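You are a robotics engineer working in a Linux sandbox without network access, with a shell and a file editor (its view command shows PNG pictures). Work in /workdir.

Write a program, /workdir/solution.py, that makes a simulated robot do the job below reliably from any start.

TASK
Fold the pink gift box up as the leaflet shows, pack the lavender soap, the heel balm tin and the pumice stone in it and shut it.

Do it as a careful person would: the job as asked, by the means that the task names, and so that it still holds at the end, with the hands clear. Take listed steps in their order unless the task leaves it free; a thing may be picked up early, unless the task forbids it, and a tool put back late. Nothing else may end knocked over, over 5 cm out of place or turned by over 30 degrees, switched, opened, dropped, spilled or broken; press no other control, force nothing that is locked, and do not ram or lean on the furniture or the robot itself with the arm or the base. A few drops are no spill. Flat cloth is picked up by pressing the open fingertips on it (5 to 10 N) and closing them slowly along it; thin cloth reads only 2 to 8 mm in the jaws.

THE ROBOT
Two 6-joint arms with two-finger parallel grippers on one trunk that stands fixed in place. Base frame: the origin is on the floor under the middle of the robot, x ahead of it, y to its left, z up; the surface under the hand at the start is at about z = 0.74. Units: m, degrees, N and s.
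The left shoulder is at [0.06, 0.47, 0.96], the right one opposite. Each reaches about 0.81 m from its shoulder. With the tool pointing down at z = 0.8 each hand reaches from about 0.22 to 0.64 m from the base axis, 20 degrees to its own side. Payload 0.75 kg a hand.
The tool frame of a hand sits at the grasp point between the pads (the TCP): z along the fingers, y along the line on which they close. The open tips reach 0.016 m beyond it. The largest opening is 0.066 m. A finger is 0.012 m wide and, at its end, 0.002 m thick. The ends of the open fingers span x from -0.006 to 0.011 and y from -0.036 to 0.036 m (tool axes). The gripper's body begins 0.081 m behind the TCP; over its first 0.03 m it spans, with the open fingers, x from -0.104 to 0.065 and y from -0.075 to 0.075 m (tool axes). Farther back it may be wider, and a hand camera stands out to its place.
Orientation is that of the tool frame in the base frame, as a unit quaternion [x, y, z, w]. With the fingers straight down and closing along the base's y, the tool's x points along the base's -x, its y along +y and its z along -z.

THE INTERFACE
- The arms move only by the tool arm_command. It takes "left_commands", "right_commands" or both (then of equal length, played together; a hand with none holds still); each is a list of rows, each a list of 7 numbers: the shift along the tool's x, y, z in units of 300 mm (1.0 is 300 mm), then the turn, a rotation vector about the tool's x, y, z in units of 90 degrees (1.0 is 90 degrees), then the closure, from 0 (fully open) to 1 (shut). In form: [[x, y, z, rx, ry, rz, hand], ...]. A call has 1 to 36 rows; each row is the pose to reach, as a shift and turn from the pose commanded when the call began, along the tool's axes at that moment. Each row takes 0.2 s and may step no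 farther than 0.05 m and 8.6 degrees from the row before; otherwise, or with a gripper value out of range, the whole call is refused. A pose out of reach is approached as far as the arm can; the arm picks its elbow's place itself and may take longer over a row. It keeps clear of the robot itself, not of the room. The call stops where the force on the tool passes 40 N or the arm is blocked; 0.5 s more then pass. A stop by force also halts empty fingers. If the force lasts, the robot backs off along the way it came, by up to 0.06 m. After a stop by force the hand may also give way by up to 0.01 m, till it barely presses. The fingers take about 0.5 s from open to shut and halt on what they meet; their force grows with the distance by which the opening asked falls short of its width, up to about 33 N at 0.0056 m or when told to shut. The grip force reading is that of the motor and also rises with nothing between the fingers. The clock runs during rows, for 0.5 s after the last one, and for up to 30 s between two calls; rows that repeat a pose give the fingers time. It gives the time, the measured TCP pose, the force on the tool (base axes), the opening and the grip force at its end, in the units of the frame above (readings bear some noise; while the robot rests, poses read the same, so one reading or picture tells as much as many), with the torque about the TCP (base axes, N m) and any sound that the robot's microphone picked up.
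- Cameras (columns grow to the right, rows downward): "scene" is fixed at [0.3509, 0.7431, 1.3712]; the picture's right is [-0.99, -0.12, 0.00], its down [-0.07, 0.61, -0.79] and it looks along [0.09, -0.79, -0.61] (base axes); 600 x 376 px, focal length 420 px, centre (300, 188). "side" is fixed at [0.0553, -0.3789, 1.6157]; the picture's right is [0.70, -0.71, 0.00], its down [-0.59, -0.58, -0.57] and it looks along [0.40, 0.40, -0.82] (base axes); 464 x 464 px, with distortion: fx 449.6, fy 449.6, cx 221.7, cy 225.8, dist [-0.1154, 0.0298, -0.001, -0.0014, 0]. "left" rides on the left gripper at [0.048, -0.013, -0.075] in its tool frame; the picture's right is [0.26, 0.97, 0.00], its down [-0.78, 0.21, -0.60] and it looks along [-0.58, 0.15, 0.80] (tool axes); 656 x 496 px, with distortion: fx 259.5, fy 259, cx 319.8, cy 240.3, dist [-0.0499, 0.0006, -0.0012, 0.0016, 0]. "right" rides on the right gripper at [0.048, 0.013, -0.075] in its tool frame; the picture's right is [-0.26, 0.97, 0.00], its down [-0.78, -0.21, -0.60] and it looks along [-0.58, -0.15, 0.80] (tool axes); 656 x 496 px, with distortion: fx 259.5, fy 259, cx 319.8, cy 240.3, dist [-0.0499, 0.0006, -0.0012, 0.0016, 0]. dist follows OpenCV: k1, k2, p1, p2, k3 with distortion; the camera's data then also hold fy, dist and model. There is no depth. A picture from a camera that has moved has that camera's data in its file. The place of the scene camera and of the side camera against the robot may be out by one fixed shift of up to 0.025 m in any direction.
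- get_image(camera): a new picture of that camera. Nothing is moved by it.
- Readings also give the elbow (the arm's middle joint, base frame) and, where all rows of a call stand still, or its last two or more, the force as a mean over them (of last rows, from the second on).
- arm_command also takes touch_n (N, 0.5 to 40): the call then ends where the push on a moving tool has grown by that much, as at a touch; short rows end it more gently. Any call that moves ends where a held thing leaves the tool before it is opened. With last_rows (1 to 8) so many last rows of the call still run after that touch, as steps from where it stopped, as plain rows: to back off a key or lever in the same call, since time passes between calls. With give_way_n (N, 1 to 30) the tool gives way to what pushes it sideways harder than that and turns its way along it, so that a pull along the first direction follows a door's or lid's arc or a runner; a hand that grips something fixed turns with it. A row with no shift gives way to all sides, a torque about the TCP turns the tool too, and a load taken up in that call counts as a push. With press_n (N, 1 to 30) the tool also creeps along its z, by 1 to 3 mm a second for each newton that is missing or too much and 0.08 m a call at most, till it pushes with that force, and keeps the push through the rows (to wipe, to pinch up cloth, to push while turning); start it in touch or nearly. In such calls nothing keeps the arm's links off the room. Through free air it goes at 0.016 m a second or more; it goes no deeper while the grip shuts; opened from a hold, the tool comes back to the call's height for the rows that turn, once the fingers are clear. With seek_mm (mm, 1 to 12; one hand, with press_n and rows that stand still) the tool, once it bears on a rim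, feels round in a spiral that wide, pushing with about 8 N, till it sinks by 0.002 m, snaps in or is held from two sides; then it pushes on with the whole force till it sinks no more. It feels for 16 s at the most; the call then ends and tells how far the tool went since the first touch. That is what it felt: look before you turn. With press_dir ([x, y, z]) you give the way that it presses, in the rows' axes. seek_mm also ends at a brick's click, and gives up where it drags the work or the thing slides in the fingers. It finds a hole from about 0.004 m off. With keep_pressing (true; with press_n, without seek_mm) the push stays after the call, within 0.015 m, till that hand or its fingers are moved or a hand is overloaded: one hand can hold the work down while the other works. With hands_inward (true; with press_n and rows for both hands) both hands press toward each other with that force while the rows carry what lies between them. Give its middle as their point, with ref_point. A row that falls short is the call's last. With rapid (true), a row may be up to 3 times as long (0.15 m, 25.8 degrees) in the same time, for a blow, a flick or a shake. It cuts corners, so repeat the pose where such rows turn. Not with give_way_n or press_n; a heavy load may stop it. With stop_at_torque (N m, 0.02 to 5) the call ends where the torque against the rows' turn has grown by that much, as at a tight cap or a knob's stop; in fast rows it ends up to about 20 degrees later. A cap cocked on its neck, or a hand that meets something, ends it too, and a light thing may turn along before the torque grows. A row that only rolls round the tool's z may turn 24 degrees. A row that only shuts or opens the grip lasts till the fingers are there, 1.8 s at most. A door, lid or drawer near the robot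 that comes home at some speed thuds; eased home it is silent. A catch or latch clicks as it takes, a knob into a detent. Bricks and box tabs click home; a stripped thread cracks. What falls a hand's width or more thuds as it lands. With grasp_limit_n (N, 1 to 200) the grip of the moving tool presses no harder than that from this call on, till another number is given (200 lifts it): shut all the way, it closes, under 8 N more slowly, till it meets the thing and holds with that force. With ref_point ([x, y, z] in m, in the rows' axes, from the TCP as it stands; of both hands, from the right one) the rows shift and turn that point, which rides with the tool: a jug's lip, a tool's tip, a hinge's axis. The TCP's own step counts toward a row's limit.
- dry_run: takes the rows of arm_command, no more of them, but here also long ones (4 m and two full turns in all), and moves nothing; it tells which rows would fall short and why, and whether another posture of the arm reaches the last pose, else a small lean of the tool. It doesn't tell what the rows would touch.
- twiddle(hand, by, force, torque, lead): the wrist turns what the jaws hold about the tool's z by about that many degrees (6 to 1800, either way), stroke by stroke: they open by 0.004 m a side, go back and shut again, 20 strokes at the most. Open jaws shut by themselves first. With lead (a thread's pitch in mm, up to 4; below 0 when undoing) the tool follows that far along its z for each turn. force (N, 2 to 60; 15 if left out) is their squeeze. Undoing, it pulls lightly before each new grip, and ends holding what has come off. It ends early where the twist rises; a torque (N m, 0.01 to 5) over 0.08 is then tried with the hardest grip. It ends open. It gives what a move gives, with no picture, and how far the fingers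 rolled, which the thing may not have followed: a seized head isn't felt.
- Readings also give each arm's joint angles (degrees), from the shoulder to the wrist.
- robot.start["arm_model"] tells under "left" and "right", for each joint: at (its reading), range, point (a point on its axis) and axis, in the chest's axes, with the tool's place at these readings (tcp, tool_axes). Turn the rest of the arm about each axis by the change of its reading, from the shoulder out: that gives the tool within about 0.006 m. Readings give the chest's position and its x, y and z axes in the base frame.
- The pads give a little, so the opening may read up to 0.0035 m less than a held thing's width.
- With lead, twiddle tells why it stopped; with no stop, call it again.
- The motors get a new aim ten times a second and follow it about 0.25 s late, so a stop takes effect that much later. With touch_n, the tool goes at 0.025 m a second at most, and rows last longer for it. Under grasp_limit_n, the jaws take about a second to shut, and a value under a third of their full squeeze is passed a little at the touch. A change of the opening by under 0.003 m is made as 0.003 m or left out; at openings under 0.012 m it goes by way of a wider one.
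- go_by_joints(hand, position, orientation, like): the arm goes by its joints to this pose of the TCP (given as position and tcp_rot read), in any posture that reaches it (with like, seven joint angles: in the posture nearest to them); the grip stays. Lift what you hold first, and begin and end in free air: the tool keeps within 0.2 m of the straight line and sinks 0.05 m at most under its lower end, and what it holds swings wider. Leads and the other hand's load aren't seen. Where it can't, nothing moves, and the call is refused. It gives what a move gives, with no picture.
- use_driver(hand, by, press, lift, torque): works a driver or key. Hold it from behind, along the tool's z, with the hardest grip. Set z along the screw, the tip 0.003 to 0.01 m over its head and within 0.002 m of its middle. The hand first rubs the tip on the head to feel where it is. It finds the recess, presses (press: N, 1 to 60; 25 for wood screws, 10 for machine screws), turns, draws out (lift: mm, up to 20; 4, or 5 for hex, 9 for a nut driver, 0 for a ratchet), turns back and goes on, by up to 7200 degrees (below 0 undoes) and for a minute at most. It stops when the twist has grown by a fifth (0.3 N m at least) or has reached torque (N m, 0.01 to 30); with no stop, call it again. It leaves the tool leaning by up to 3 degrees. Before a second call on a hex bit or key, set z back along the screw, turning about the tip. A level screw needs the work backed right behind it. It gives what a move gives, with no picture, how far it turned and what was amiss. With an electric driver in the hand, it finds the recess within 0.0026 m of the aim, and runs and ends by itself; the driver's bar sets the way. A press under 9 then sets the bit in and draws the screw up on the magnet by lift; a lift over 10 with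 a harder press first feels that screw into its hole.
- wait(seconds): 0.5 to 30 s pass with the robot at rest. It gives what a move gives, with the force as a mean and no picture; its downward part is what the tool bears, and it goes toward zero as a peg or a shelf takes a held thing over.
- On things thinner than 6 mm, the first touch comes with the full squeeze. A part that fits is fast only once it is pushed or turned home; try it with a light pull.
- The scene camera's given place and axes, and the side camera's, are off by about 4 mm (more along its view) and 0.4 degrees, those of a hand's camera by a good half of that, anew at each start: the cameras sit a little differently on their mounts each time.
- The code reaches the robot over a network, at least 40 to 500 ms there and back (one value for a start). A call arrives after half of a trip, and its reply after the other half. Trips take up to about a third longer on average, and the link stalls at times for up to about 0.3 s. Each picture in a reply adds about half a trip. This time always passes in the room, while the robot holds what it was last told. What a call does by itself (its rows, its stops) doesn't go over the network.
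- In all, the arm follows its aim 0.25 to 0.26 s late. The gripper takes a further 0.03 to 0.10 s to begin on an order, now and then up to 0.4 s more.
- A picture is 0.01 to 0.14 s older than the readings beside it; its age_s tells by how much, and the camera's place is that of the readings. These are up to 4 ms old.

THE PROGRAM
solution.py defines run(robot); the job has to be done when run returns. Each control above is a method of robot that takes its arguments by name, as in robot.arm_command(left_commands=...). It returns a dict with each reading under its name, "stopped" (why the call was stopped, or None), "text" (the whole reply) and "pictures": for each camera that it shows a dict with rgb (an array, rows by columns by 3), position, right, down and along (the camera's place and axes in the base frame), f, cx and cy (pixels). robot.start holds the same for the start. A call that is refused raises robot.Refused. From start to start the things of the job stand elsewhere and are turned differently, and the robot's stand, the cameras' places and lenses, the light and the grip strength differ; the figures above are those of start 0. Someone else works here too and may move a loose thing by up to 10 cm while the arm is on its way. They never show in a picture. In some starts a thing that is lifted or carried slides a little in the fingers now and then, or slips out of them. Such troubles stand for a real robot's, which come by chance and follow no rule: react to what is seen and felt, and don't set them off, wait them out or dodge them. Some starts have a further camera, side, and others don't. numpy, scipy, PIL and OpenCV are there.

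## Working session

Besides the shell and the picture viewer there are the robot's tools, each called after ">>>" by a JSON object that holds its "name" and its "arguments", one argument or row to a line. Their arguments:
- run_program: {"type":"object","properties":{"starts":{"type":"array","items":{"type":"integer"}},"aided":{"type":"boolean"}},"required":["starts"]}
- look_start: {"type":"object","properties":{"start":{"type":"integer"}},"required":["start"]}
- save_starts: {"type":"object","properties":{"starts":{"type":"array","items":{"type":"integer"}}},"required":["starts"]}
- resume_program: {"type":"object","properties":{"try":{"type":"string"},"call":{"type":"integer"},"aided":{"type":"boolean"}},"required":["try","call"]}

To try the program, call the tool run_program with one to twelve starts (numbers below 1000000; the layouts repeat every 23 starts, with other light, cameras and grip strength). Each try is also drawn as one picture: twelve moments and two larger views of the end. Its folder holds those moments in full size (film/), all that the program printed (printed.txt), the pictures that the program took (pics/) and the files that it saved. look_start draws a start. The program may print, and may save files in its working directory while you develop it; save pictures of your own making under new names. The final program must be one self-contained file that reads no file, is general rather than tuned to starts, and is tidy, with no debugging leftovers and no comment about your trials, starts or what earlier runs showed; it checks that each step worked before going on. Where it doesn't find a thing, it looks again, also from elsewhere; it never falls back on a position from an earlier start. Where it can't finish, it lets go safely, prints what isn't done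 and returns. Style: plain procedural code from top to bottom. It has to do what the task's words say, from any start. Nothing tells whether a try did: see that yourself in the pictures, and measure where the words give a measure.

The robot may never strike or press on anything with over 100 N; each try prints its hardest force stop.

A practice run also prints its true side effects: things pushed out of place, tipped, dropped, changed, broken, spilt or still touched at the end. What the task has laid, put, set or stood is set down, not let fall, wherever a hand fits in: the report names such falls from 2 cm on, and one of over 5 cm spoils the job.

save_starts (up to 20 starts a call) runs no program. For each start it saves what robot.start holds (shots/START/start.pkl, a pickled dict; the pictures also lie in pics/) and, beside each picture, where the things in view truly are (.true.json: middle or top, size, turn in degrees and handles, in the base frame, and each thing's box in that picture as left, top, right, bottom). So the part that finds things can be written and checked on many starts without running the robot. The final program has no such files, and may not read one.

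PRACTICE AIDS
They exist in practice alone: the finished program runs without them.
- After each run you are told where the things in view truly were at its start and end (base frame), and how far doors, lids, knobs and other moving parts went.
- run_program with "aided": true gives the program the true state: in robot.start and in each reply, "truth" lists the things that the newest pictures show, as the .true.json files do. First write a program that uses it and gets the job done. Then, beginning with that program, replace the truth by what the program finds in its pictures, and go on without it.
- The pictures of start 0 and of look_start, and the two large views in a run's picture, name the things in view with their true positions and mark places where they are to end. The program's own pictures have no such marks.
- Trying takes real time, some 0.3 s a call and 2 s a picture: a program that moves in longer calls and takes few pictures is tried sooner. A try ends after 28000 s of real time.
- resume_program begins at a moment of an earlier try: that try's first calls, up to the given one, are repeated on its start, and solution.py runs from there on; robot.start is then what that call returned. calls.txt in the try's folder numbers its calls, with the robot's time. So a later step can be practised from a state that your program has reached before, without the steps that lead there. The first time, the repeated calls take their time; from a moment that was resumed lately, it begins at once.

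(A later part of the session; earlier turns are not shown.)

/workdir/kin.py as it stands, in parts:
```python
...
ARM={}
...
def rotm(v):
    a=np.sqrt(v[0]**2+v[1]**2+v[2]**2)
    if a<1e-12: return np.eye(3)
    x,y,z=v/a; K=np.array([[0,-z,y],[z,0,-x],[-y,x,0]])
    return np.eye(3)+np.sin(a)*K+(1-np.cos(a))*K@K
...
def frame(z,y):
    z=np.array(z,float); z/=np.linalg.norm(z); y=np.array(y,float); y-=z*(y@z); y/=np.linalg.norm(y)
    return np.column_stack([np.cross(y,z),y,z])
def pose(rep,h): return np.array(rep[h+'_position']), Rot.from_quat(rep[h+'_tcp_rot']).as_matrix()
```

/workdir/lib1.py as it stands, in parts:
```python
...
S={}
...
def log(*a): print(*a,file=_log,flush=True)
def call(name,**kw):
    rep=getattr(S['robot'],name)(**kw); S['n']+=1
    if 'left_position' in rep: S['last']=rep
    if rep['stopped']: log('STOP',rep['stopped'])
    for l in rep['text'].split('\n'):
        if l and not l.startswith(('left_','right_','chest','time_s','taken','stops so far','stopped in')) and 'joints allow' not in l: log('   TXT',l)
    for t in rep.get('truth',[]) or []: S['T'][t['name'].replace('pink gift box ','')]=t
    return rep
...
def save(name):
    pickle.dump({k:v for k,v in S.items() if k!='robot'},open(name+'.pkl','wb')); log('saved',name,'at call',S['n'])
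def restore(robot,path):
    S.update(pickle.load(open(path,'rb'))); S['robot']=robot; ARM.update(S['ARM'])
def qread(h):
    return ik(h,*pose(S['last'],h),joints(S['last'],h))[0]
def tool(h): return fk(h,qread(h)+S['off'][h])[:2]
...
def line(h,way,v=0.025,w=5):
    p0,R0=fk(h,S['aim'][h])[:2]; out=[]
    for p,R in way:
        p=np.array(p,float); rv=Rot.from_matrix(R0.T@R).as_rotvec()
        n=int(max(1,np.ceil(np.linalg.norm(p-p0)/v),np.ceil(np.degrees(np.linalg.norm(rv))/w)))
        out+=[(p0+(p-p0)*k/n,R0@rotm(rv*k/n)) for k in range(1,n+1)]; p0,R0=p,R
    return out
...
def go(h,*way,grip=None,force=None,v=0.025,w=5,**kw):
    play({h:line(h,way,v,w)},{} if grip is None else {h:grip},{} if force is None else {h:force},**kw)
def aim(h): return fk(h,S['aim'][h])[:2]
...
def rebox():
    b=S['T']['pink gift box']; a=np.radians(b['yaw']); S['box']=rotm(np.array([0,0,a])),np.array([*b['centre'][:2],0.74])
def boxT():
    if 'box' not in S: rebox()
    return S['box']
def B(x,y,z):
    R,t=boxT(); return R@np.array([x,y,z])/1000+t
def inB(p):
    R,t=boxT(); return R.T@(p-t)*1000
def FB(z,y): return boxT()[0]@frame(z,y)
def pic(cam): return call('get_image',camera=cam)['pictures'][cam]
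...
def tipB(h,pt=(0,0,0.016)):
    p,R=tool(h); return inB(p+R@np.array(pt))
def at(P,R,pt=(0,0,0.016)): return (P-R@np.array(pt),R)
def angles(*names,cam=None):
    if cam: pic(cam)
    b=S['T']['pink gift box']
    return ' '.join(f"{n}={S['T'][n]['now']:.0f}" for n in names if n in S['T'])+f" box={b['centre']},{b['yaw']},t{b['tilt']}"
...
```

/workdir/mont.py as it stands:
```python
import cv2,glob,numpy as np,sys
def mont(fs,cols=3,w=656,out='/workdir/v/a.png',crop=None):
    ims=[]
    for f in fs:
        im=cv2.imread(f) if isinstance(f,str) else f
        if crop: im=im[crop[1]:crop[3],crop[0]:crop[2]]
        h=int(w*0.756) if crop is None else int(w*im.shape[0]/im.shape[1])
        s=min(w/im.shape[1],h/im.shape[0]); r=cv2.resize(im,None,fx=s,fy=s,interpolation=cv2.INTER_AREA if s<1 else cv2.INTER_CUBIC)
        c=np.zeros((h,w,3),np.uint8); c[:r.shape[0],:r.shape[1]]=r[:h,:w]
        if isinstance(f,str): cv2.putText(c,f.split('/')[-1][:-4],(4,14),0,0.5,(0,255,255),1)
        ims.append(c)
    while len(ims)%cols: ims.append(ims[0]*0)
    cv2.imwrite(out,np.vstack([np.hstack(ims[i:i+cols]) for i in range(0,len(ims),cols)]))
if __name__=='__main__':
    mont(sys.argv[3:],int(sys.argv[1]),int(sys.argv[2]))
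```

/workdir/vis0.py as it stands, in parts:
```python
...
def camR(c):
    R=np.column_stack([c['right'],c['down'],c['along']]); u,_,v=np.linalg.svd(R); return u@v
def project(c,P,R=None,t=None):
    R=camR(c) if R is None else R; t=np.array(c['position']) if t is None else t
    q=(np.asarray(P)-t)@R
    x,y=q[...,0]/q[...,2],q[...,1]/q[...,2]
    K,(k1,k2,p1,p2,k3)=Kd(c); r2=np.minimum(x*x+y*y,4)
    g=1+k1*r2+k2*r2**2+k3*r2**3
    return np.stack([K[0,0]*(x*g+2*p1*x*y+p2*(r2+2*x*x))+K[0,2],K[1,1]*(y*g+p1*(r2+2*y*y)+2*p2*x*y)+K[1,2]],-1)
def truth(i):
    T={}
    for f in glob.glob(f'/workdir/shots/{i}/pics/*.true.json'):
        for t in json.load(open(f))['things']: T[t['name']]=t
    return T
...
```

View /workdir/start0/pics/000_scene.png

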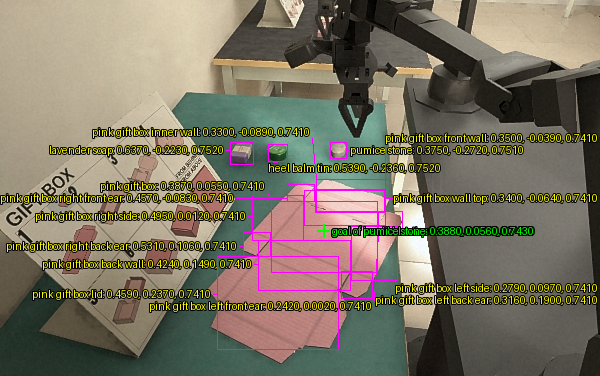

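```bash
cd /workdir && ls runs/012_start6 runs/012_start6/pics runs/012_start6/film | head -60; cat runs/012_start6/log.txt; python3 -c "
from vis0 import *
T=truth(6)
for k,v in T.items(): print(k,{a:b for a,b in v.items() if a not in ('name','box')})
"; ls v
```

```text
runs/012_start6:
calls.txt
end.pkl
film
film.png
log.txt
pics
printed.txt
solution.py

runs/012_start6/film:
00_0s.png
01_14s.png
02_20s.png
03_36s.png
04_47s.png
05_58s.png
06_63s.png
07_75s.png
08_86s.png
09_97s.png
10_104s.png
11_112s.png

runs/012_start6/pics:
037_left.json
037_left.png
111_left.json
111_left.png
al 14 N 10 [-142.    21.6    1. ] [-137.1   22.3    1. ]: (-128,2.1)=1 (-128,2.7)=2 (-128,5.5)=5 (-128,7.8)=8 (-127,10.5)=11 (-127,13.1)=14 (-96,25.6)=0   box=[0.47, -0.008, 0.741],-2.0,t0
al 4 N 6 [-144.5   21.7    0.4] [-138.2   21.1    0.2]: (-138,0.8)=1 (-138,1.8)=2 (-138,3.6)=4 (-138,6.8)=8 (-137,9.6)=11 (-118,19.7)=0   box=[0.471, -0.008, 0.741],-2.0,t0
al 4 N 10 [-142.1   20.8    0.2] [-138.6   21.2    0.5]: (-135,1.1)=1 (-131,2.3)=2 (-131,2.6)=2 (-130,6.2)=6 (-130,8.0)=9 (-129,11.4)=13 (-128,13.0)=15 (-127,16.8)=19 (-98,27.5)=3   box=[0.479, -0.008, 0.741],-4.0,t0
al 30 N 6 [-142.4   17.8    2.2] [-136.7   20.2    2.3]: (-136,2.5)=4 (-136,6.4)=8 (-136,9.4)=12 (-135,12.0)=15 (-135,14.1)=18 (-134,16.6)=21 (-132,20.2)=26 (-131,24.2)=31 (-128,28.2)=36   box=[0.479, -0.008, 0.741],-4.0,t0
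saved end at call 92
pink gift box {'centre': [0.462, -0.007, 0.741], 'size': [0.183, 0.153, 0.003], 'yaw': 1.0, 'tilt': 0, 'foot_top_z': [0.74, 0.743]}
lavender soap {'centre': [0.606, -0.235, 0.752], 'size': [0.072, 0.046, 0.025], 'yaw': -60.0, 'tilt': 0, 'foot_top_z': [0.74, 0.765]}
pink gift box inside {'top': [0.462, -0.005, 0.743], 'size': [0.156, 0.116], 'yaw': 1.0}
heel balm tin {'centre': [0.452, -0.24, 0.752], 'size': [0.052, 0.049, 0.024], 'yaw': -107.0, 'tilt': 0, 'foot_top_z': [0.74, 0.764]}
pumice stone {'centre': [0.298, -0.241, 0.751], 'size': [0.062, 0.041, 0.022], 'yaw': -73.0, 'tilt': 0, 'foot_top_z': [0.74, 0.762]}
pink gift box left side {'centre': [0.346, -0.008, 0.741], 'moves': 'turns', 'axis': [-0.01, 1.0, 0.0], 'pivot': [0.37, -0.008, 0.741], 'now': 0.0, 'shut_open': [90.0, 0.0]}
pink gift box left back ear {'centre': [0.345, 0.092, 0.741], 'handles': [[0.354, 0.113, 0.741]], 'moves': 'turns', 'axis': [1.0, 0.01, 0.0], 'pivot': [0.344, 0.065, 0.741], 'now': 0.0, 'shut_open': [90.0, 0.0]}
pink gift box back wall {'centre': [0.46, 0.094, 0.741], 'moves': 'turns', 'axis': [1.0, 0.01, 0.0], 'pivot': [0.461, 0.07, 0.741], 'now': -0.0, 'shut_open': [90.0, 0.0]}
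pink gift box left front ear {'centre': [0.347, -0.11, 0.741], 'handles': [[0.357, -0.133, 0.741]], 'moves': 'turns', 'axis': [-1.0, -0.01, 0.0], 'pivot': [0.346, -0.081, 0.741], 'now': -0.0, 'shut_open': [90.0, 0.0]}
pink gift box left lid wing {'centre': [0.354, 0.191, 0.741], 'handles': [[0.34, 0.202, 0.741]], 'moves': 'turns', 'axis': [-0.01, 1.0, 0.0], 'pivot': [0.372, 0.189, 0.741], 'now': 0.0, 'shut_open': [90.0, 0.0]}
pink gift box lid {'centre': [0.459, 0.19, 0.741], 'moves': 'turns', 'axis': [1.0, 0.01, 0.0], 'pivot': [0.46, 0.118, 0.741], 'now': 0.0, 'shut_open': [90.0, 0.0]}
pink gift box front wall {'centre': [0.463, -0.107, 0.741], 'moves': 'turns', 'axis': [-1.0, -0.01, 0.0], 'pivot': [0.462, -0.083, 0.741], 'now': -0.0, 'shut_open': [90.0, 0.0]}
pink gift box wall top {'centre': [0.463, -0.135, 0.741], 'moves': 'turns', 'axis': [-1.0, -0.01, 0.0], 'pivot': [0.463, -0.131, 0.741], 'now': -0.0, 'shut_open': [90.0, 0.0]}
pink gift box right side {'centre': [0.577, -0.005, 0.741], 'moves': 'turns', 'axis': [0.01, -1.0, 0.0], 'pivot': [0.553, -0.006, 0.741], 'now': 0.0, 'shut_open': [90.0, 0.0]}
pink gift box inner wall {'centre': [0.463, -0.162, 0.741], 'handles': [[0.464, -0.177, 0.741]], 'moves': 'turns', 'axis': [-1.0, -0.01, 0.0], 'pivot': [0.463, -0.138, 0.741], 'now': 0.0, 'shut_open': [90.0, 0.0]}
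pink gift box right back ear {'centre': [0.576, 0.095, 0.741], 'handles': [[0.571, 0.115, 0.741]], 'moves': 'turns', 'axis': [1.0, 0.01, 0.0], 'pivot': [0.577, 0.068, 0.741], 'now': 0.0, 'shut_open': [90.0, 0.0]}
a.png
all.png
tmpl.png
```

```bash
cd /workdir && cat > solution.py <<'E'
import sys; sys.path.insert(0,'/workdir')
from lib1 import *
def ang(n): return S['T'][n]['now']
def run(robot):
    restore(robot,'/workdir/runs/012_start6/end.pkl')
    h='left'; pad=(0,-0.033,0.016)
    rebox(); Rb=boxT()[0]; t=np.tan(np.radians(30)); R=FB((t,0,-1),(1,0,t))
    def arc(th,r=36):
        a=np.radians(th); return at(B(-91.5-r*np.cos(a)-1.5*np.sin(a),20,1.5+r*np.sin(a)),R,pad)
    go(h,arc(45,44),force=(0,0,0),v=0.01); log(tipB(h,pad),angles('left side'))
    go(h,arc(50,36),v=0.01); log(tipB(h,pad),angles('left side'))
    for top,back in ((60,25),(90,45),(105,60),(120,60),(140,70)):
        go(h,*[arc(a) for a in np.linspace(back,top,6)[1:]],v=0.01); log('top',top,tipB(h,pad),angles('left side'),S['last']['left_ft_force'])
        go(h,*[arc(a) for a in np.linspace(top,back,6)[1:]],v=0.01); log('back',tipB(h,pad),angles('left side'))
        call('wait',seconds=5); log('wait',angles('left side',cam='scene'))
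    call('wait',seconds=30); log('wait',angles('left side',cam='scene'))
    pic('left'); save('end')
E
```

```text
(no output)
```

>>> {"name": "resume_program", "arguments": {
  "try": "012_start6",
  "call": 92,
  "aided": true
}}

```text
start 6: the program ran to its end; ended at 192 s after 25 calls; force stops 0; side effects: gift box is still touched; gift box left side is still touched; picture: runs/013_start6/film.png
truly, at the start (base frame, m): pink gift box middle [0.462, -0.007, 0.741], turned 1.0 degrees; lavender soap middle [0.606, -0.235, 0.752], turned -60.0 degrees; pink gift box inside top [0.462, -0.005, 0.743], turned 1.0 degrees; heel balm tin middle [0.452, -0.24, 0.752], turned -107.0 degrees; pumice stone middle [0.298, -0.241, 0.751], turned -73.0 degrees; pink gift box left side middle [0.346, -0.008, 0.741], turned to 0.0 degrees (shut 90.0, open 0.0); pink gift box left back ear middle [0.345, 0.092, 0.741], turned to 0.0 degrees (shut 90.0, open 0.0); pink gift box back wall middle [0.46, 0.094, 0.741], turned to -0.0 degrees (shut 90.0, open 0.0); pink gift box left front ear middle [0.347, -0.11, 0.741], turned to -0.0 degrees (shut 90.0, open 0.0); pink gift box left lid wing middle [0.354, 0.191, 0.741], turned to 0.0 degrees (shut 90.0, open 0.0); pink gift box lid middle [0.459, 0.19, 0.741], turned to 0.0 degrees (shut 90.0, open 0.0); pink gift box front wall middle [0.463, -0.107, 0.741], turned to -0.0 degrees (shut 90.0, open 0.0); pink gift box wall top middle [0.463, -0.135, 0.741], turned to -0.0 degrees (shut 90.0, open 0.0); pink gift box right side middle [0.577, -0.005, 0.741], turned to 0.0 degrees (shut 90.0, open 0.0); pink gift box inner wall middle [0.463, -0.162, 0.741], turned to 0.0 degrees (shut 90.0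, open 0.0); pink gift box right back ear middle [0.576, 0.095, 0.741], turned to 0.0 degrees (shut 90.0, open 0.0)
truly, at the end (base frame, m): pink gift box middle [0.479, -0.008, 0.741], turned -4.0 degrees; lavender soap middle [0.606, -0.235, 0.752], turned -60.0 degrees; pink gift box inside top [0.479, -0.006, 0.743], turned -4.0 degrees; heel balm tin middle [0.452, -0.24, 0.752], turned -107.0 degrees; pumice stone middle [0.298, -0.241, 0.751], turned -73.0 degrees; pink gift box left side middle [0.378, 0.0, 0.763], turned to 65.0 degrees (shut 90.0, open 0.0); pink gift box front wall middle [0.471, -0.109, 0.742], turned to 0.0 degrees (shut 90.0, open 0.0); pink gift box wall top middle [0.469, -0.136, 0.742], turned to -0.0 degrees (shut 90.0, open 0.0); pink gift box left back ear middle [0.386, 0.1, 0.763], turned to 0.0 degrees (shut 90.0, open 0.0); pink gift box right side middle [0.594, -0.017, 0.742], turned to 0.0 degrees (shut 90.0, open 0.0); pink gift box right front ear middle [0.586, -0.119, 0.742], turned to 0.0 degrees (shut 90.0, open 0.0); pink gift box inner wall middle [0.467, -0.163, 0.742], turned to -0.0 degrees (shut 90.0, open 0.0); pink gift box left front ear middle [0.37, -0.102, 0.763], turned to 0.0 degrees (shut 90.0, open 0.0); pink gift box back wall middle [0.487, 0.092, 0.741], turned to 0.0 degrees (shut 90.0, open 0.0); pink gift box right back ear middle [0.602, 0.083, 0.742], turned to 0.0 degrees (shut 90.0, open 0.0); pink gift box left lid wing middle [0.39, 0.199, 0.742], turned to 0.0 degrees (shut 90.0, open 0.0)
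truly, parts that move: pink gift box left side turns from 90 (shut) to 0 (open) degrees: 0 at the start, 0 to 128.9 on the way, 65 at the end; pink gift box left back ear turns from 90 (shut) to 0 (open) degrees: 0 at the start, 0 to 0 on the way, 0 at the end; pink gift box back wall turns from 90 (shut) to 0 (open) degrees: -0 at the start, -0 to -0 on the way, 0 at the end; pink gift box left front ear turns from 90 (shut) to 0 (open) degrees: -0 at the start, -0 to -0 on the way, 0 at the end; pink gift box left lid wing turns from 90 (shut) to 0 (open) degrees: 0 at the start, 0 to 0 on the way, 0 at the end; pink gift box lid turns from 90 (shut) to 0 (open) degrees: 0 at the start, 0 to 0 on the way, -0 at the end; pink gift box front wall turns from 90 (shut) to 0 (open) degrees: -0 at the start, -0 to 0.1 on the way, 0 at the end; pink gift box wall top turns from 90 (shut) to 0 (open) degrees: -0 at the start, -0 to -0 on the way, -0 at the end
```

```bash
cd /workdir && cat runs/013_start6/log.txt; ls runs/013_start6/pics
```

```text
[-128.2   20.4   28.3] left side=36 box=[0.479, -0.008, 0.741],-4.0,t0
[-129.    17.2   23.1] left side=32 box=[0.479, -0.008, 0.741],-4.0,t0
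top 60 [-126.6   16.8   25.4] left side=36 box=[0.479, -0.008, 0.741],-4.0,t0 [-8.4, 6.5, -2.0]
back [-131.6   16.3   14.4] left side=23 box=[0.479, -0.008, 0.741],-4.0,t0
wait left side=23 box=[0.479, -0.008, 0.741],-4.0,t0
top 90 [-108.7   13.3   33.6] left side=61 box=[0.479, -0.008, 0.741],-4.0,t0 [-10.3, 8.9, 2.6]
back [-123.2   20.5   20.5] left side=37 box=[0.479, -0.008, 0.741],-4.0,t0
wait left side=37 box=[0.479, -0.008, 0.741],-4.0,t0
top 105 [-101.5   15.    31.2] left side=71 box=[0.479, -0.008, 0.741],-4.0,t0 [-11.0, 10.8, 3.2]
back [-114.6   19.5   27.3] left side=50 box=[0.479, -0.008, 0.741],-4.0,t0
wait left side=50 box=[0.479, -0.008, 0.741],-4.0,t0
top 120 [-90.1  12.   29.8] left side=92 box=[0.479, -0.008, 0.741],-4.0,t0 [-11.1, 9.8, 3.3]
back [-112.5   20.1   29. ] left side=54 box=[0.479, -0.008, 0.741],-4.0,t0
wait left side=53 box=[0.479, -0.008, 0.741],-4.0,t0
top 140 [-75.   12.8  23.2] left side=129 box=[0.479, -0.008, 0.741],-4.0,t0 [-9.3, 8.2, 5.4]
back [-104.3   20.1   31.3] left side=66 box=[0.479, -0.008, 0.741],-4.0,t0
wait left side=65 box=[0.479, -0.008, 0.741],-4.0,t0
wait left side=65 box=[0.479, -0.008, 0.741],-4.0,t0
saved end at call 117
112_left.json
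112_left.png
120_scene.json
120_scene.png
125_scene.json
125_scene.png
130_scene.json
130_scene.png
135_scene.json
135_scene.png
140_scene.json
140_scene.png
143_scene.json
143_scene.png
144_left.json
144_left.png
```

View /workdir/runs/013_start6/film.png

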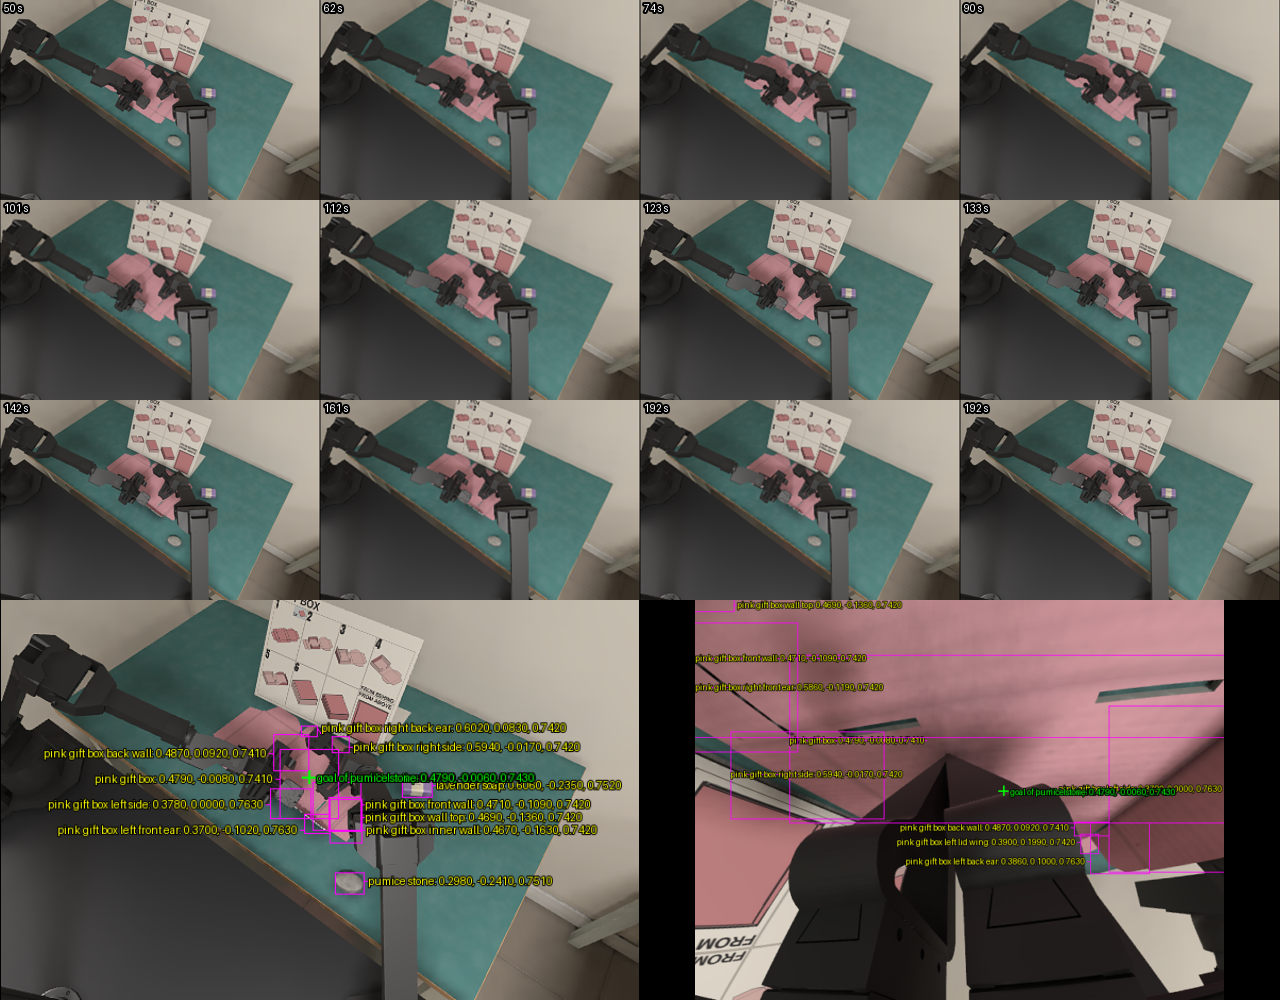

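```bash
cd /workdir && cat > solution.py <<'E'
import sys; sys.path.insert(0,'/workdir')
from lib1 import *
def ang(n): return S['T'][n]['now']
def run(robot):
    restore(robot,'/workdir/runs/013_start6/end.pkl')
    h='left'; pad=(0,-0.033,0.016)
    Rb=boxT()[0]; t=np.tan(np.radians(30)); R=FB((t,0,-1),(1,0,t))
    def arc(th,r=36):
        a=np.radians(th); return at(B(-91.5-r*np.cos(a)-1.5*np.sin(a),20,1.5+r*np.sin(a)),R,pad)
    def st(s): log(s,tipB(h,pad),inB(aim(h)[0]+aim(h)[1]@pad),angles('left side'),S['last']['left_ft_force'])
    for a in (60,50,40,30,20): go(h,arc(a),v=0.01); st('back')
    call('wait',seconds=20); st('wait')
    for top,wt in ((160,0),(160,20)):
        for a in range(30,top+1,15): go(h,arc(a),v=0.01); st('fw')
        go(h,aim(h),force=Rb@[3,0,-4]); st('press')
        if wt: call('wait',seconds=wt); st('wait')
        go(h,aim(h),force=(0,0,0))
        for a in range(top-20,19,-20): go(h,arc(a),v=0.01); st('back')
        call('wait',seconds=20); st('wait')
    pic('left'); save('end')
E
```

```text
(no output)
```

>>> {"name": "resume_program", "arguments": {
  "try": "013_start6",
  "call": 117,
  "aided": true
}}

```text
start 6: the program ran to its end; ended at 314 s after 46 calls; force stops 0; side effects: gift box is still touched; picture: runs/014_start6/film.png
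truly, at the start (base frame, m): pink gift box middle [0.462, -0.007, 0.741], turned 1.0 degrees; lavender soap middle [0.606, -0.235, 0.752], turned -60.0 degrees; pink gift box inside top [0.462, -0.005, 0.743], turned 1.0 degrees; heel balm tin middle [0.452, -0.24, 0.752], turned -107.0 degrees; pumice stone middle [0.298, -0.241, 0.751], turned -73.0 degrees; pink gift box left side middle [0.346, -0.008, 0.741], turned to 0.0 degrees (shut 90.0, open 0.0); pink gift box left back ear middle [0.345, 0.092, 0.741], turned to 0.0 degrees (shut 90.0, open 0.0); pink gift box back wall middle [0.46, 0.094, 0.741], turned to -0.0 degrees (shut 90.0, open 0.0); pink gift box left front ear middle [0.347, -0.11, 0.741], turned to -0.0 degrees (shut 90.0, open 0.0); pink gift box left lid wing middle [0.354, 0.191, 0.741], turned to 0.0 degrees (shut 90.0, open 0.0); pink gift box lid middle [0.459, 0.19, 0.741], turned to 0.0 degrees (shut 90.0, open 0.0); pink gift box front wall middle [0.463, -0.107, 0.741], turned to -0.0 degrees (shut 90.0, open 0.0); pink gift box wall top middle [0.463, -0.135, 0.741], turned to -0.0 degrees (shut 90.0, open 0.0); pink gift box right side middle [0.577, -0.005, 0.741], turned to 0.0 degrees (shut 90.0, open 0.0); pink gift box inner wall middle [0.463, -0.162, 0.741], turned to 0.0 degrees (shut 90.0, open 0.0); pink gift box right back ear middle [0.576, 0.095, 0.741], turned to 0.0 degrees (shut 90.0, open 0.0)
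truly, at the end (base frame, m): pink gift box middle [0.479, -0.008, 0.741], turned -5.0 degrees; lavender soap middle [0.606, -0.235, 0.752], turned -60.0 degrees; pink gift box inside top [0.479, -0.007, 0.743], turned -5.0 degrees; heel balm tin middle [0.452, -0.24, 0.752], turned -107.0 degrees; pumice stone middle [0.298, -0.241, 0.751], turned -73.0 degrees; pink gift box left side middle [0.387, -0.001, 0.766], turned to 87.4 degrees (shut 90.0, open 0.0); pink gift box front wall middle [0.471, -0.109, 0.742], turned to 0.0 degrees (shut 90.0, open 0.0); pink gift box left back ear middle [0.389, 0.099, 0.765], turned to -13.5 degrees (shut 90.0, open 0.0); pink gift box wall top middle [0.469, -0.136, 0.742], turned to -0.0 degrees (shut 90.0, open 0.0); pink gift box right side middle [0.595, -0.018, 0.742], turned to 0.0 degrees (shut 90.0, open 0.0); pink gift box right front ear middle [0.586, -0.12, 0.742], turned to 0.0 degrees (shut 90.0, open 0.0); pink gift box inner wall middle [0.467, -0.163, 0.742], turned to -0.0 degrees (shut 90.0, open 0.0); pink gift box left front ear middle [0.372, -0.102, 0.765], turned to -13.5 degrees (shut 90.0, open 0.0); pink gift box back wall middle [0.487, 0.092, 0.741], turned to 0.0 degrees (shut 90.0, open 0.0); pink gift box right back ear middle [0.602, 0.082, 0.742], turned to 0.0 degrees (shut 90.0, open 0.0); pink gift box left lid wing middle [0.39, 0.199, 0.742], turned to 0.0 degrees (shut 90.0, open 0.0)
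truly, parts that move: pink gift box left side turns from 90 (shut) to 0 (open) degrees: 0 at the start, 0 to 146.4 on the way, 87.4 at the end; pink gift box left back ear turns from 90 (shut) to 0 (open) degrees: 0 at the start, -27.9 to 0 on the way, -13.5 at the end; pink gift box back wall turns from 90 (shut) to 0 (open) degrees: -0 at the start, -0 to -0 on the way, 0 at the end; pink gift box left front ear turns from 90 (shut) to 0 (open) degrees: -0 at the start, -27.9 to -0 on the way, -13.5 at the end; pink gift box left lid wing turns from 90 (shut) to 0 (open) degrees: 0 at the start, 0 to 0 on the way, 0 at the end; pink gift box lid turns from 90 (shut) to 0 (open) degrees: 0 at the start, 0 to 0 on the way, -0 at the end; pink gift box front wall turns from 90 (shut) to 0 (open) degrees: -0 at the start, -0 to 0.1 on the way, 0 at the end; pink gift box wall top turns from 90 (shut) to 0 (open) degrees: -0 at the start, -0 to -0 on the way, -0 at the end
```

```bash
cd /workdir && cat runs/014_start6/log.txt
```

```text
back [-110.1   19.6   29.9] [-110.8   20.    32.7] left side=65 box=[0.479, -0.008, 0.741],-4.0,t0 [4.8, -8.6, -3.5]
back [-114.8   20.5   26.5] [-115.8   20.    29.1] left side=65 box=[0.479, -0.008, 0.741],-4.0,t0 [5.4, -8.7, -3.7]
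back [-119.6   20.5   22.1] [-120.    20.    24.6] left side=65 box=[0.479, -0.008, 0.741],-4.0,t0 [5.1, -6.3, -1.4]
back [-122.1   18.6   21.4] [-123.4   20.    19.5] left side=65 box=[0.479, -0.008, 0.741],-4.0,t0 [2.4, -1.1, 2.1]
back [-126.1   19.4   13. ] [-125.8   20.    13.8] left side=65 box=[0.479, -0.008, 0.741],-4.0,t0 [0.7, -2.3, 2.0]
wait [-126.5   19.5   12.2] [-125.8   20.    13.8] left side=65 box=[0.479, -0.008, 0.741],-4.0,t0 [0.6, 0.1, 2.8]
fw [-128.5   21.3   12.2] [-123.4   20.    19.5] left side=65 box=[0.479, -0.008, 0.741],-4.0,t0 [0.7, -0.9, -4.6]
fw [-121.1   19.7   23. ] [-118.   20.   27.] left side=65 box=[0.479, -0.008, 0.741],-4.0,t0 [-0.6, 0.2, -4.2]
fw [-112.5   21.2   28.7] [-110.8   20.    32.7] left side=65 box=[0.479, -0.008, 0.741],-4.0,t0 [-0.4, 0.6, -3.4]
fw [-105.7   19.9   35.5] [-102.3   20.    36.3] left side=67 box=[0.479, -0.008, 0.741],-4.0,t0 [-5.1, 6.2, -0.2]
fw [-99.1  17.7  36.4] [-93.   20.   37.5] left side=78 box=[0.479, -0.008, 0.741],-4.0,t0 [-6.5, 8.1, 2.1]
fw [-90.2  16.1  34.7] [-83.6  20.   36.3] left side=92 box=[0.479, -0.008, 0.741],-5.0,t0 [-6.5, 8.5, 3.5]
fw [-82.7  15.2  32. ] [-74.8  20.   32.7] left side=106 box=[0.479, -0.008, 0.741],-5.0,t0 [-7.6, 8.2, 2.7]
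fw [-77.4  14.2  26.4] [-67.1  20.   27. ] left side=121 box=[0.479, -0.008, 0.741],-5.0,t0 [-8.6, 7.8, 3.5]
fw [-71.5  14.2  22.1] [-61.1  20.   19.5] left side=136 box=[0.479, -0.008, 0.741],-5.0,t0 [-12.8, 13.5, 9.6]
press [-69.9  14.   20.9] [-61.1  20.   19.5] left side=140 box=[0.479, -0.008, 0.741],-5.0,t0 [-11.4, 6.8, 13.2]
back [-72.1  14.1  23. ] [-64.9  20.   24.6] left side=135 box=[0.479, -0.008, 0.741],-5.0,t0 [2.1, -10.0, -1.3]
back [-81.8  16.3  28.7] [-74.8  20.   32.7] left side=111 box=[0.479, -0.008, 0.741],-5.0,t0 [4.7, -9.1, -2.6]
back [-90.3  20.   32.7] [-86.7  20.   37. ] left side=92 box=[0.479, -0.008, 0.741],-5.0,t0 [5.0, -9.1, -3.5]
back [-99.4  21.9  35.5] [-99.2  20.   37. ] left side=77 box=[0.479, -0.008, 0.741],-5.0,t0 [5.8, -10.0, -3.1]
back [-111.5   20.8   29.1] [-110.8   20.    32.7] left side=77 box=[0.479, -0.008, 0.741],-5.0,t0 [4.9, -8.7, -3.4]
back [-119.1   20.3   22.7] [-120.    20.    24.6] left side=77 box=[0.479, -0.008, 0.741],-5.0,t0 [4.7, -6.9, -1.1]
back [-125.6   20.1   13.9] [-125.8   20.    13.8] left side=77 box=[0.479, -0.008, 0.741],-5.0,t0 [1.1, -1.7, 1.8]
wait [-125.6   20.2   13.7] [-125.8   20.    13.8] left side=77 box=[0.479, -0.008, 0.741],-5.0,t0 [0.6, -1.7, 2.5]
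fw [-127.4   21.3   14.1] [-123.4   20.    19.5] left side=77 box=[0.479, -0.008, 0.741],-5.0,t0 [-0.9, 1.2, -4.4]
fw [-118.9   20.    25.2] [-118.   20.   27.] left side=77 box=[0.479, -0.008, 0.741],-5.0,t0 [0.2, 0.9, -3.8]
fw [-112.8   20.8   29.7] [-110.8   20.    32.7] left side=77 box=[0.479, -0.008, 0.741],-5.0,t0 [-0.5, 1.3, -4.8]
fw [-104.2   20.3   36.4] [-102.3   20.    36.3] left side=77 box=[0.479, -0.008, 0.741],-5.0,t0 [-3.3, 5.5, 1.2]
fw [-97.4  19.   37.3] [-93.   20.   37.5] left side=80 box=[0.479, -0.008, 0.741],-5.0,t0 [-6.1, 7.8, 2.6]
fw [-90.3  18.4  35.3] [-83.6  20.   36.3] left side=92 box=[0.479, -0.008, 0.741],-5.0,t0 [-6.2, 8.1, 3.0]
fw [-81.1  17.2  30.7] [-74.8  20.   32.7] left side=110 box=[0.479, -0.008, 0.741],-5.0,t0 [-8.1, 8.5, 2.6]
fw [-73.6  16.4  25.3] [-67.1  20.   27. ] left side=129 box=[0.479, -0.008, 0.741],-5.0,t0 [-8.7, 7.2, 4.1]
fw [-69.8  16.1  22.1] [-61.1  20.   19.5] left side=138 box=[0.479, -0.008, 0.741],-5.0,t0 [-13.0, 13.8, 11.0]
press [-68.2  16.2  20.5] [-61.1  20.   19.5] left side=143 box=[0.479, -0.008, 0.741],-5.0,t0 [-14.0, 11.4, 14.9]
wait [-67.   15.9  19.1] [-61.1  20.   19.5] left side=146 box=[0.479, -0.008, 0.741],-5.0,t0 [-11.9, 8.5, 11.2]
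back [-70.2  16.1  22.7] [-64.9  20.   24.6] left side=137 box=[0.479, -0.008, 0.741],-5.0,t0 [4.3, -8.6, -1.6]
back [-80.2  18.8  29.6] [-74.8  20.   32.7] left side=112 box=[0.479, -0.008, 0.741],-5.0,t0 [4.6, -8.6, -3.4]
back [-89.   22.4  33.3] [-86.7  20.   37. ] left side=94 box=[0.479, -0.008, 0.741],-5.0,t0 [5.6, -8.9, -3.9]
back [-99.5  21.3  35.3] [-99.2  20.   37. ] left side=88 box=[0.479, -0.008, 0.741],-5.0,t0 [4.6, -9.2, -3.5]
back [-110.8   21.7   30.1] [-110.8   20.    32.7] left side=87 box=[0.479, -0.008, 0.741],-5.0,t0 [5.4, -7.8, -3.1]
back [-119.1   17.9   25.6] [-120.    20.    24.6] left side=87 box=[0.479, -0.008, 0.741],-5.0,t0 [2.9, -5.1, -0.3]
back [-125.3   19.3   13.4] [-125.8   20.    13.8] left side=87 box=[0.479, -0.008, 0.741],-5.0,t0 [1.7, -1.1, 2.7]
wait [-126.2   21.1   11.8] [-125.8   20.    13.8] left side=87 box=[0.479, -0.008, 0.741],-5.0,t0 [-1.3, 2.8, 1.0]
saved end at call 163
```

```bash
cd /workdir && cat > solution.py <<'E'
import sys; sys.path.insert(0,'/workdir')
from lib1 import *
def run(robot):
    restore(robot,'/workdir/runs/011_start6/cal.pkl')
    log(np.degrees(ARM['left']['lim']).T)
    out=[]
    go('left',([0.37,0.13,0.90],frame([0,-1,-0.9],[1,0,0])))
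    for yaw,g in ((0,0),(0,0.5),(0,0.8),(-45,1),(-90,0),(-90,1)):
        go('right',([0.38,-0.1,0.84],rotm(np.radians([0,0,yaw]))@frame([0,0,-1],[-1,0,0])@np.eye(3)) if 0 else ([0.38,-0.08,0.83],rotm(np.radians([0,0,yaw]))@frame([0,0,-1],[-1,0,0])),grip=g)
        go('right',aim('right'))
        log(g,S['last']['right_gripper_width'],np.degrees(qread('right')))
        c=pic('left'); out.append((c,tool('left'),pose(S['last'],'left'),tool('right'),S['last']['right_gripper_width']))
    pickle.dump(out,open('hand.pkl','wb'))
E
```

```text
(no output)
```

>>> {"name": "resume_program", "arguments": {
  "try": "011_start6",
  "call": 16,
  "aided": true
}}

```text
start 6: the program ran to its end; ended at 56 s after 19 calls; force stops 0; side effects: none; picture: runs/015_start6/film.png
truly, at the start (base frame, m): pink gift box middle [0.462, -0.007, 0.741], turned 1.0 degrees; lavender soap middle [0.606, -0.235, 0.752], turned -60.0 degrees; pink gift box inside top [0.462, -0.005, 0.743], turned 1.0 degrees; heel balm tin middle [0.452, -0.24, 0.752], turned -107.0 degrees; pumice stone middle [0.298, -0.241, 0.751], turned -73.0 degrees; pink gift box left side middle [0.346, -0.008, 0.741], turned to 0.0 degrees (shut 90.0, open 0.0); pink gift box left back ear middle [0.345, 0.092, 0.741], turned to 0.0 degrees (shut 90.0, open 0.0); pink gift box back wall middle [0.46, 0.094, 0.741], turned to -0.0 degrees (shut 90.0, open 0.0); pink gift box left front ear middle [0.347, -0.11, 0.741], turned to -0.0 degrees (shut 90.0, open 0.0); pink gift box left lid wing middle [0.354, 0.191, 0.741], turned to 0.0 degrees (shut 90.0, open 0.0); pink gift box lid middle [0.459, 0.19, 0.741], turned to 0.0 degrees (shut 90.0, open 0.0); pink gift box front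 wall middle [0.463, -0.107, 0.741], turned to -0.0 degrees (shut 90.0, open 0.0); pink gift box wall top middle [0.463, -0.135, 0.741], turned to -0.0 degrees (shut 90.0, open 0.0); pink gift box right side middle [0.577, -0.005, 0.741], turned to 0.0 degrees (shut 90.0, open 0.0); pink gift box inner wall middle [0.463, -0.162, 0.741], turned to 0.0 degrees (shut 90.0, open 0.0); pink gift box right back ear middle [0.576, 0.095, 0.741], turned to 0.0 degrees (shut 90.0, open 0.0)
truly, at the end (base frame, m): pink gift box middle [0.462, -0.007, 0.741], turned 1.0 degrees; lavender soap middle [0.606, -0.235, 0.752], turned -60.0 degrees; pink gift box inside top [0.462, -0.005, 0.743], turned 1.0 degrees; heel balm tin middle [0.452, -0.24, 0.752], turned -107.0 degrees; pumice stone middle [0.298, -0.241, 0.751], turned -73.0 degrees; pink gift box left front ear middle [0.347, -0.11, 0.741], turned to -0.0 degrees (shut 90.0, open 0.0); pink gift box left side middle [0.346, -0.008, 0.741], turned to 0.0 degrees (shut 90.0, open 0.0); pink gift box front wall middle [0.463, -0.107, 0.741], turned to -0.0 degrees (shut 90.0, open 0.0); pink gift box wall top middle [0.463, -0.135, 0.741], turned to -0.0 degrees (shut 90.0, open 0.0); pink gift box inner wall middle [0.463, -0.162, 0.741], turned to 0.0 degrees (shut 90.0, open 0.0); pink gift box left back ear middle [0.345, 0.092, 0.741], turned to 0.0 degrees (shut 90.0, open 0.0); pink gift box left lid wing middle [0.354, 0.191, 0.741], turned to 0.0 degrees (shut 90.0, open 0.0); pink gift box back wall middle [0.46, 0.094, 0.741], turned to -0.0 degrees (shut 90.0, open 0.0); pink gift box lid middle [0.459, 0.19, 0.741], turned to 0.0 degrees (shut 90.0, open 0.0); pink gift box right front ear middle [0.578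, -0.108, 0.741], turned to -0.0 degrees (shut 90.0, open 0.0); pink gift box right side middle [0.577, -0.005, 0.741], turned to 0.0 degrees (shut 90.0, open 0.0)
truly, parts that move: pink gift box left side turns from 90 (shut) to 0 (open) degrees: 0 at the start, 0 to 0 on the way, 0 at the end; pink gift box left back ear turns from 90 (shut) to 0 (open) degrees: 0 at the start, 0 to 0 on the way, 0 at the end; pink gift box back wall turns from 90 (shut) to 0 (open) degrees: -0 at the start, -0 to -0 on the way, -0 at the end; pink gift box left front ear turns from 90 (shut) to 0 (open) degrees: -0 at the start, -0 to -0 on the way, -0 at the end; pink gift box left lid wing turns from 90 (shut) to 0 (open) degrees: 0 at the start, 0 to 0 on the way, 0 at the end; pink gift box lid turns from 90 (shut) to 0 (open) degrees: 0 at the start, 0 to 0 on the way, 0 at the end; pink gift box front wall turns from 90 (shut) to 0 (open) degrees: -0 at the start, -0 to -0 on the way, -0 at the end; pink gift box wall top turns from 90 (shut) to 0 (open) degrees: -0 at the start, -0 to -0 on the way, -0 at the end
```

```bash
cd /workdir && cat runs/015_start6/log.txt; ls runs/015_start6/pics; python3 mont.py 3 500 $(ls runs/015_start6/pics/*left.png | tail -6)
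```

```text
[[-175. -104.    2. -175. -105. -175.]
 [ 175.   70.  178.  175.  126.  175.]]
0 0.0661 [ 51.3  38.1  78.   -0.9  63.1 -41.4]
0.5 0.033 [ 51.4  38.3  77.6  -1.3  63.3 -41.4]
0.8 0.0129 [ 51.4  38.3  77.7  -1.2  63.  -41.5]
1 0.0 [51.4 38.5 77.4 -1.1 63.3  3.6]
0 0.0661 [51.5 38.6 77.1 -1.1 63.6 48.8]
1 0.0 [51.5 38.6 77.1 -1.1 63.6 48.8]
027_left.json
027_left.png
030_left.json
030_left.png
033_left.json
033_left.png
037_left.json
037_left.png
040_left.json
040_left.png
044_left.json
044_left.png
```

View /workdir/v/a.png

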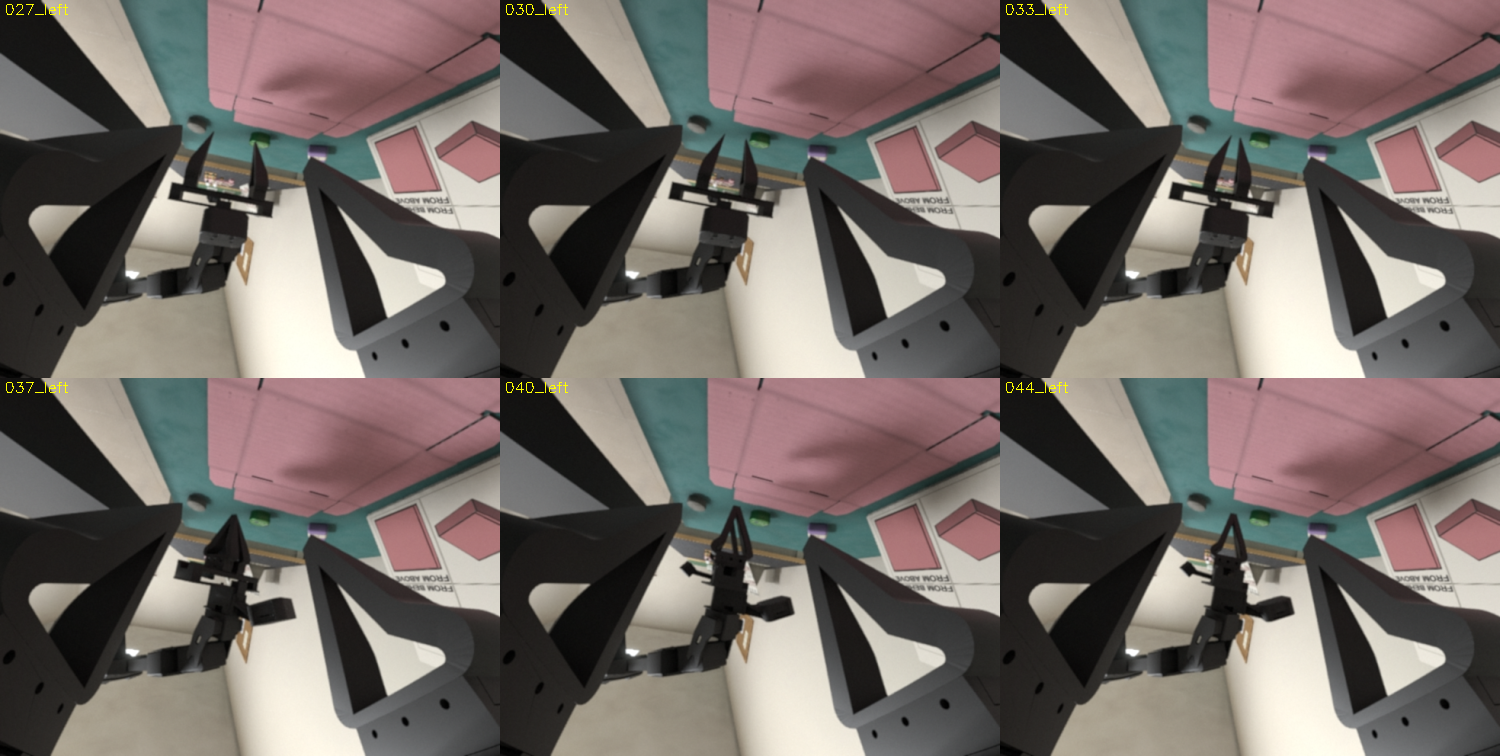

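```bash
cd /workdir && cat > ana5.py <<'E'
from vis0 import *
O=pickle.load(open('runs/015_start6/hand.pkl','rb')); ims=[]
for k,ax in ((0,1),(2,1),(5,0)):
    c,(pt,Rt),(pm,Rm),(p,R),w=O[k]
    Rc=Rt@Rm.T@camR(c); tc=pt+Rt@Rm.T@(np.array(c['position'])-pm)
    s=2.2; a=np.arange(-130*s,130*s)/s; z=np.arange(-230*s,30*s)/s
    if k==2: a=a[150:-150]
    A,Z=np.meshgrid(a,z); P=np.zeros(A.shape+(3,)); P[...,ax]=A; P[...,2]=Z
    uv=project(c,P/1000@R.T+p,Rc,tc).astype(np.float32)
    im=cv2.remap(c['rgb'],uv[...,0],uv[...,1],cv2.INTER_CUBIC); im=(255*(im/255.)**0.6).astype(np.uint8)[:,:,::-1].copy()
    for v in range(-120,121,20):
        x=int((v-a[0])*s); cv2.line(im,(x,0),(x,2000),(0,200,255) if v else (0,0,255),1); cv2.putText(im,str(v),(x,12),0,0.35,(0,0,255))
    for v in range(-220,21,20):
        y=int((v-z[0])*s); cv2.line(im,(0,y),(2000,y),(0,200,255) if v else (0,0,255),1); cv2.putText(im,str(v),(0,y),0,0.35,(0,0,255))
    ims.append(im)
cv2.imwrite('v/a.png',np.hstack(ims))
E
python3 ana5.py
```

```text
(no output)
```

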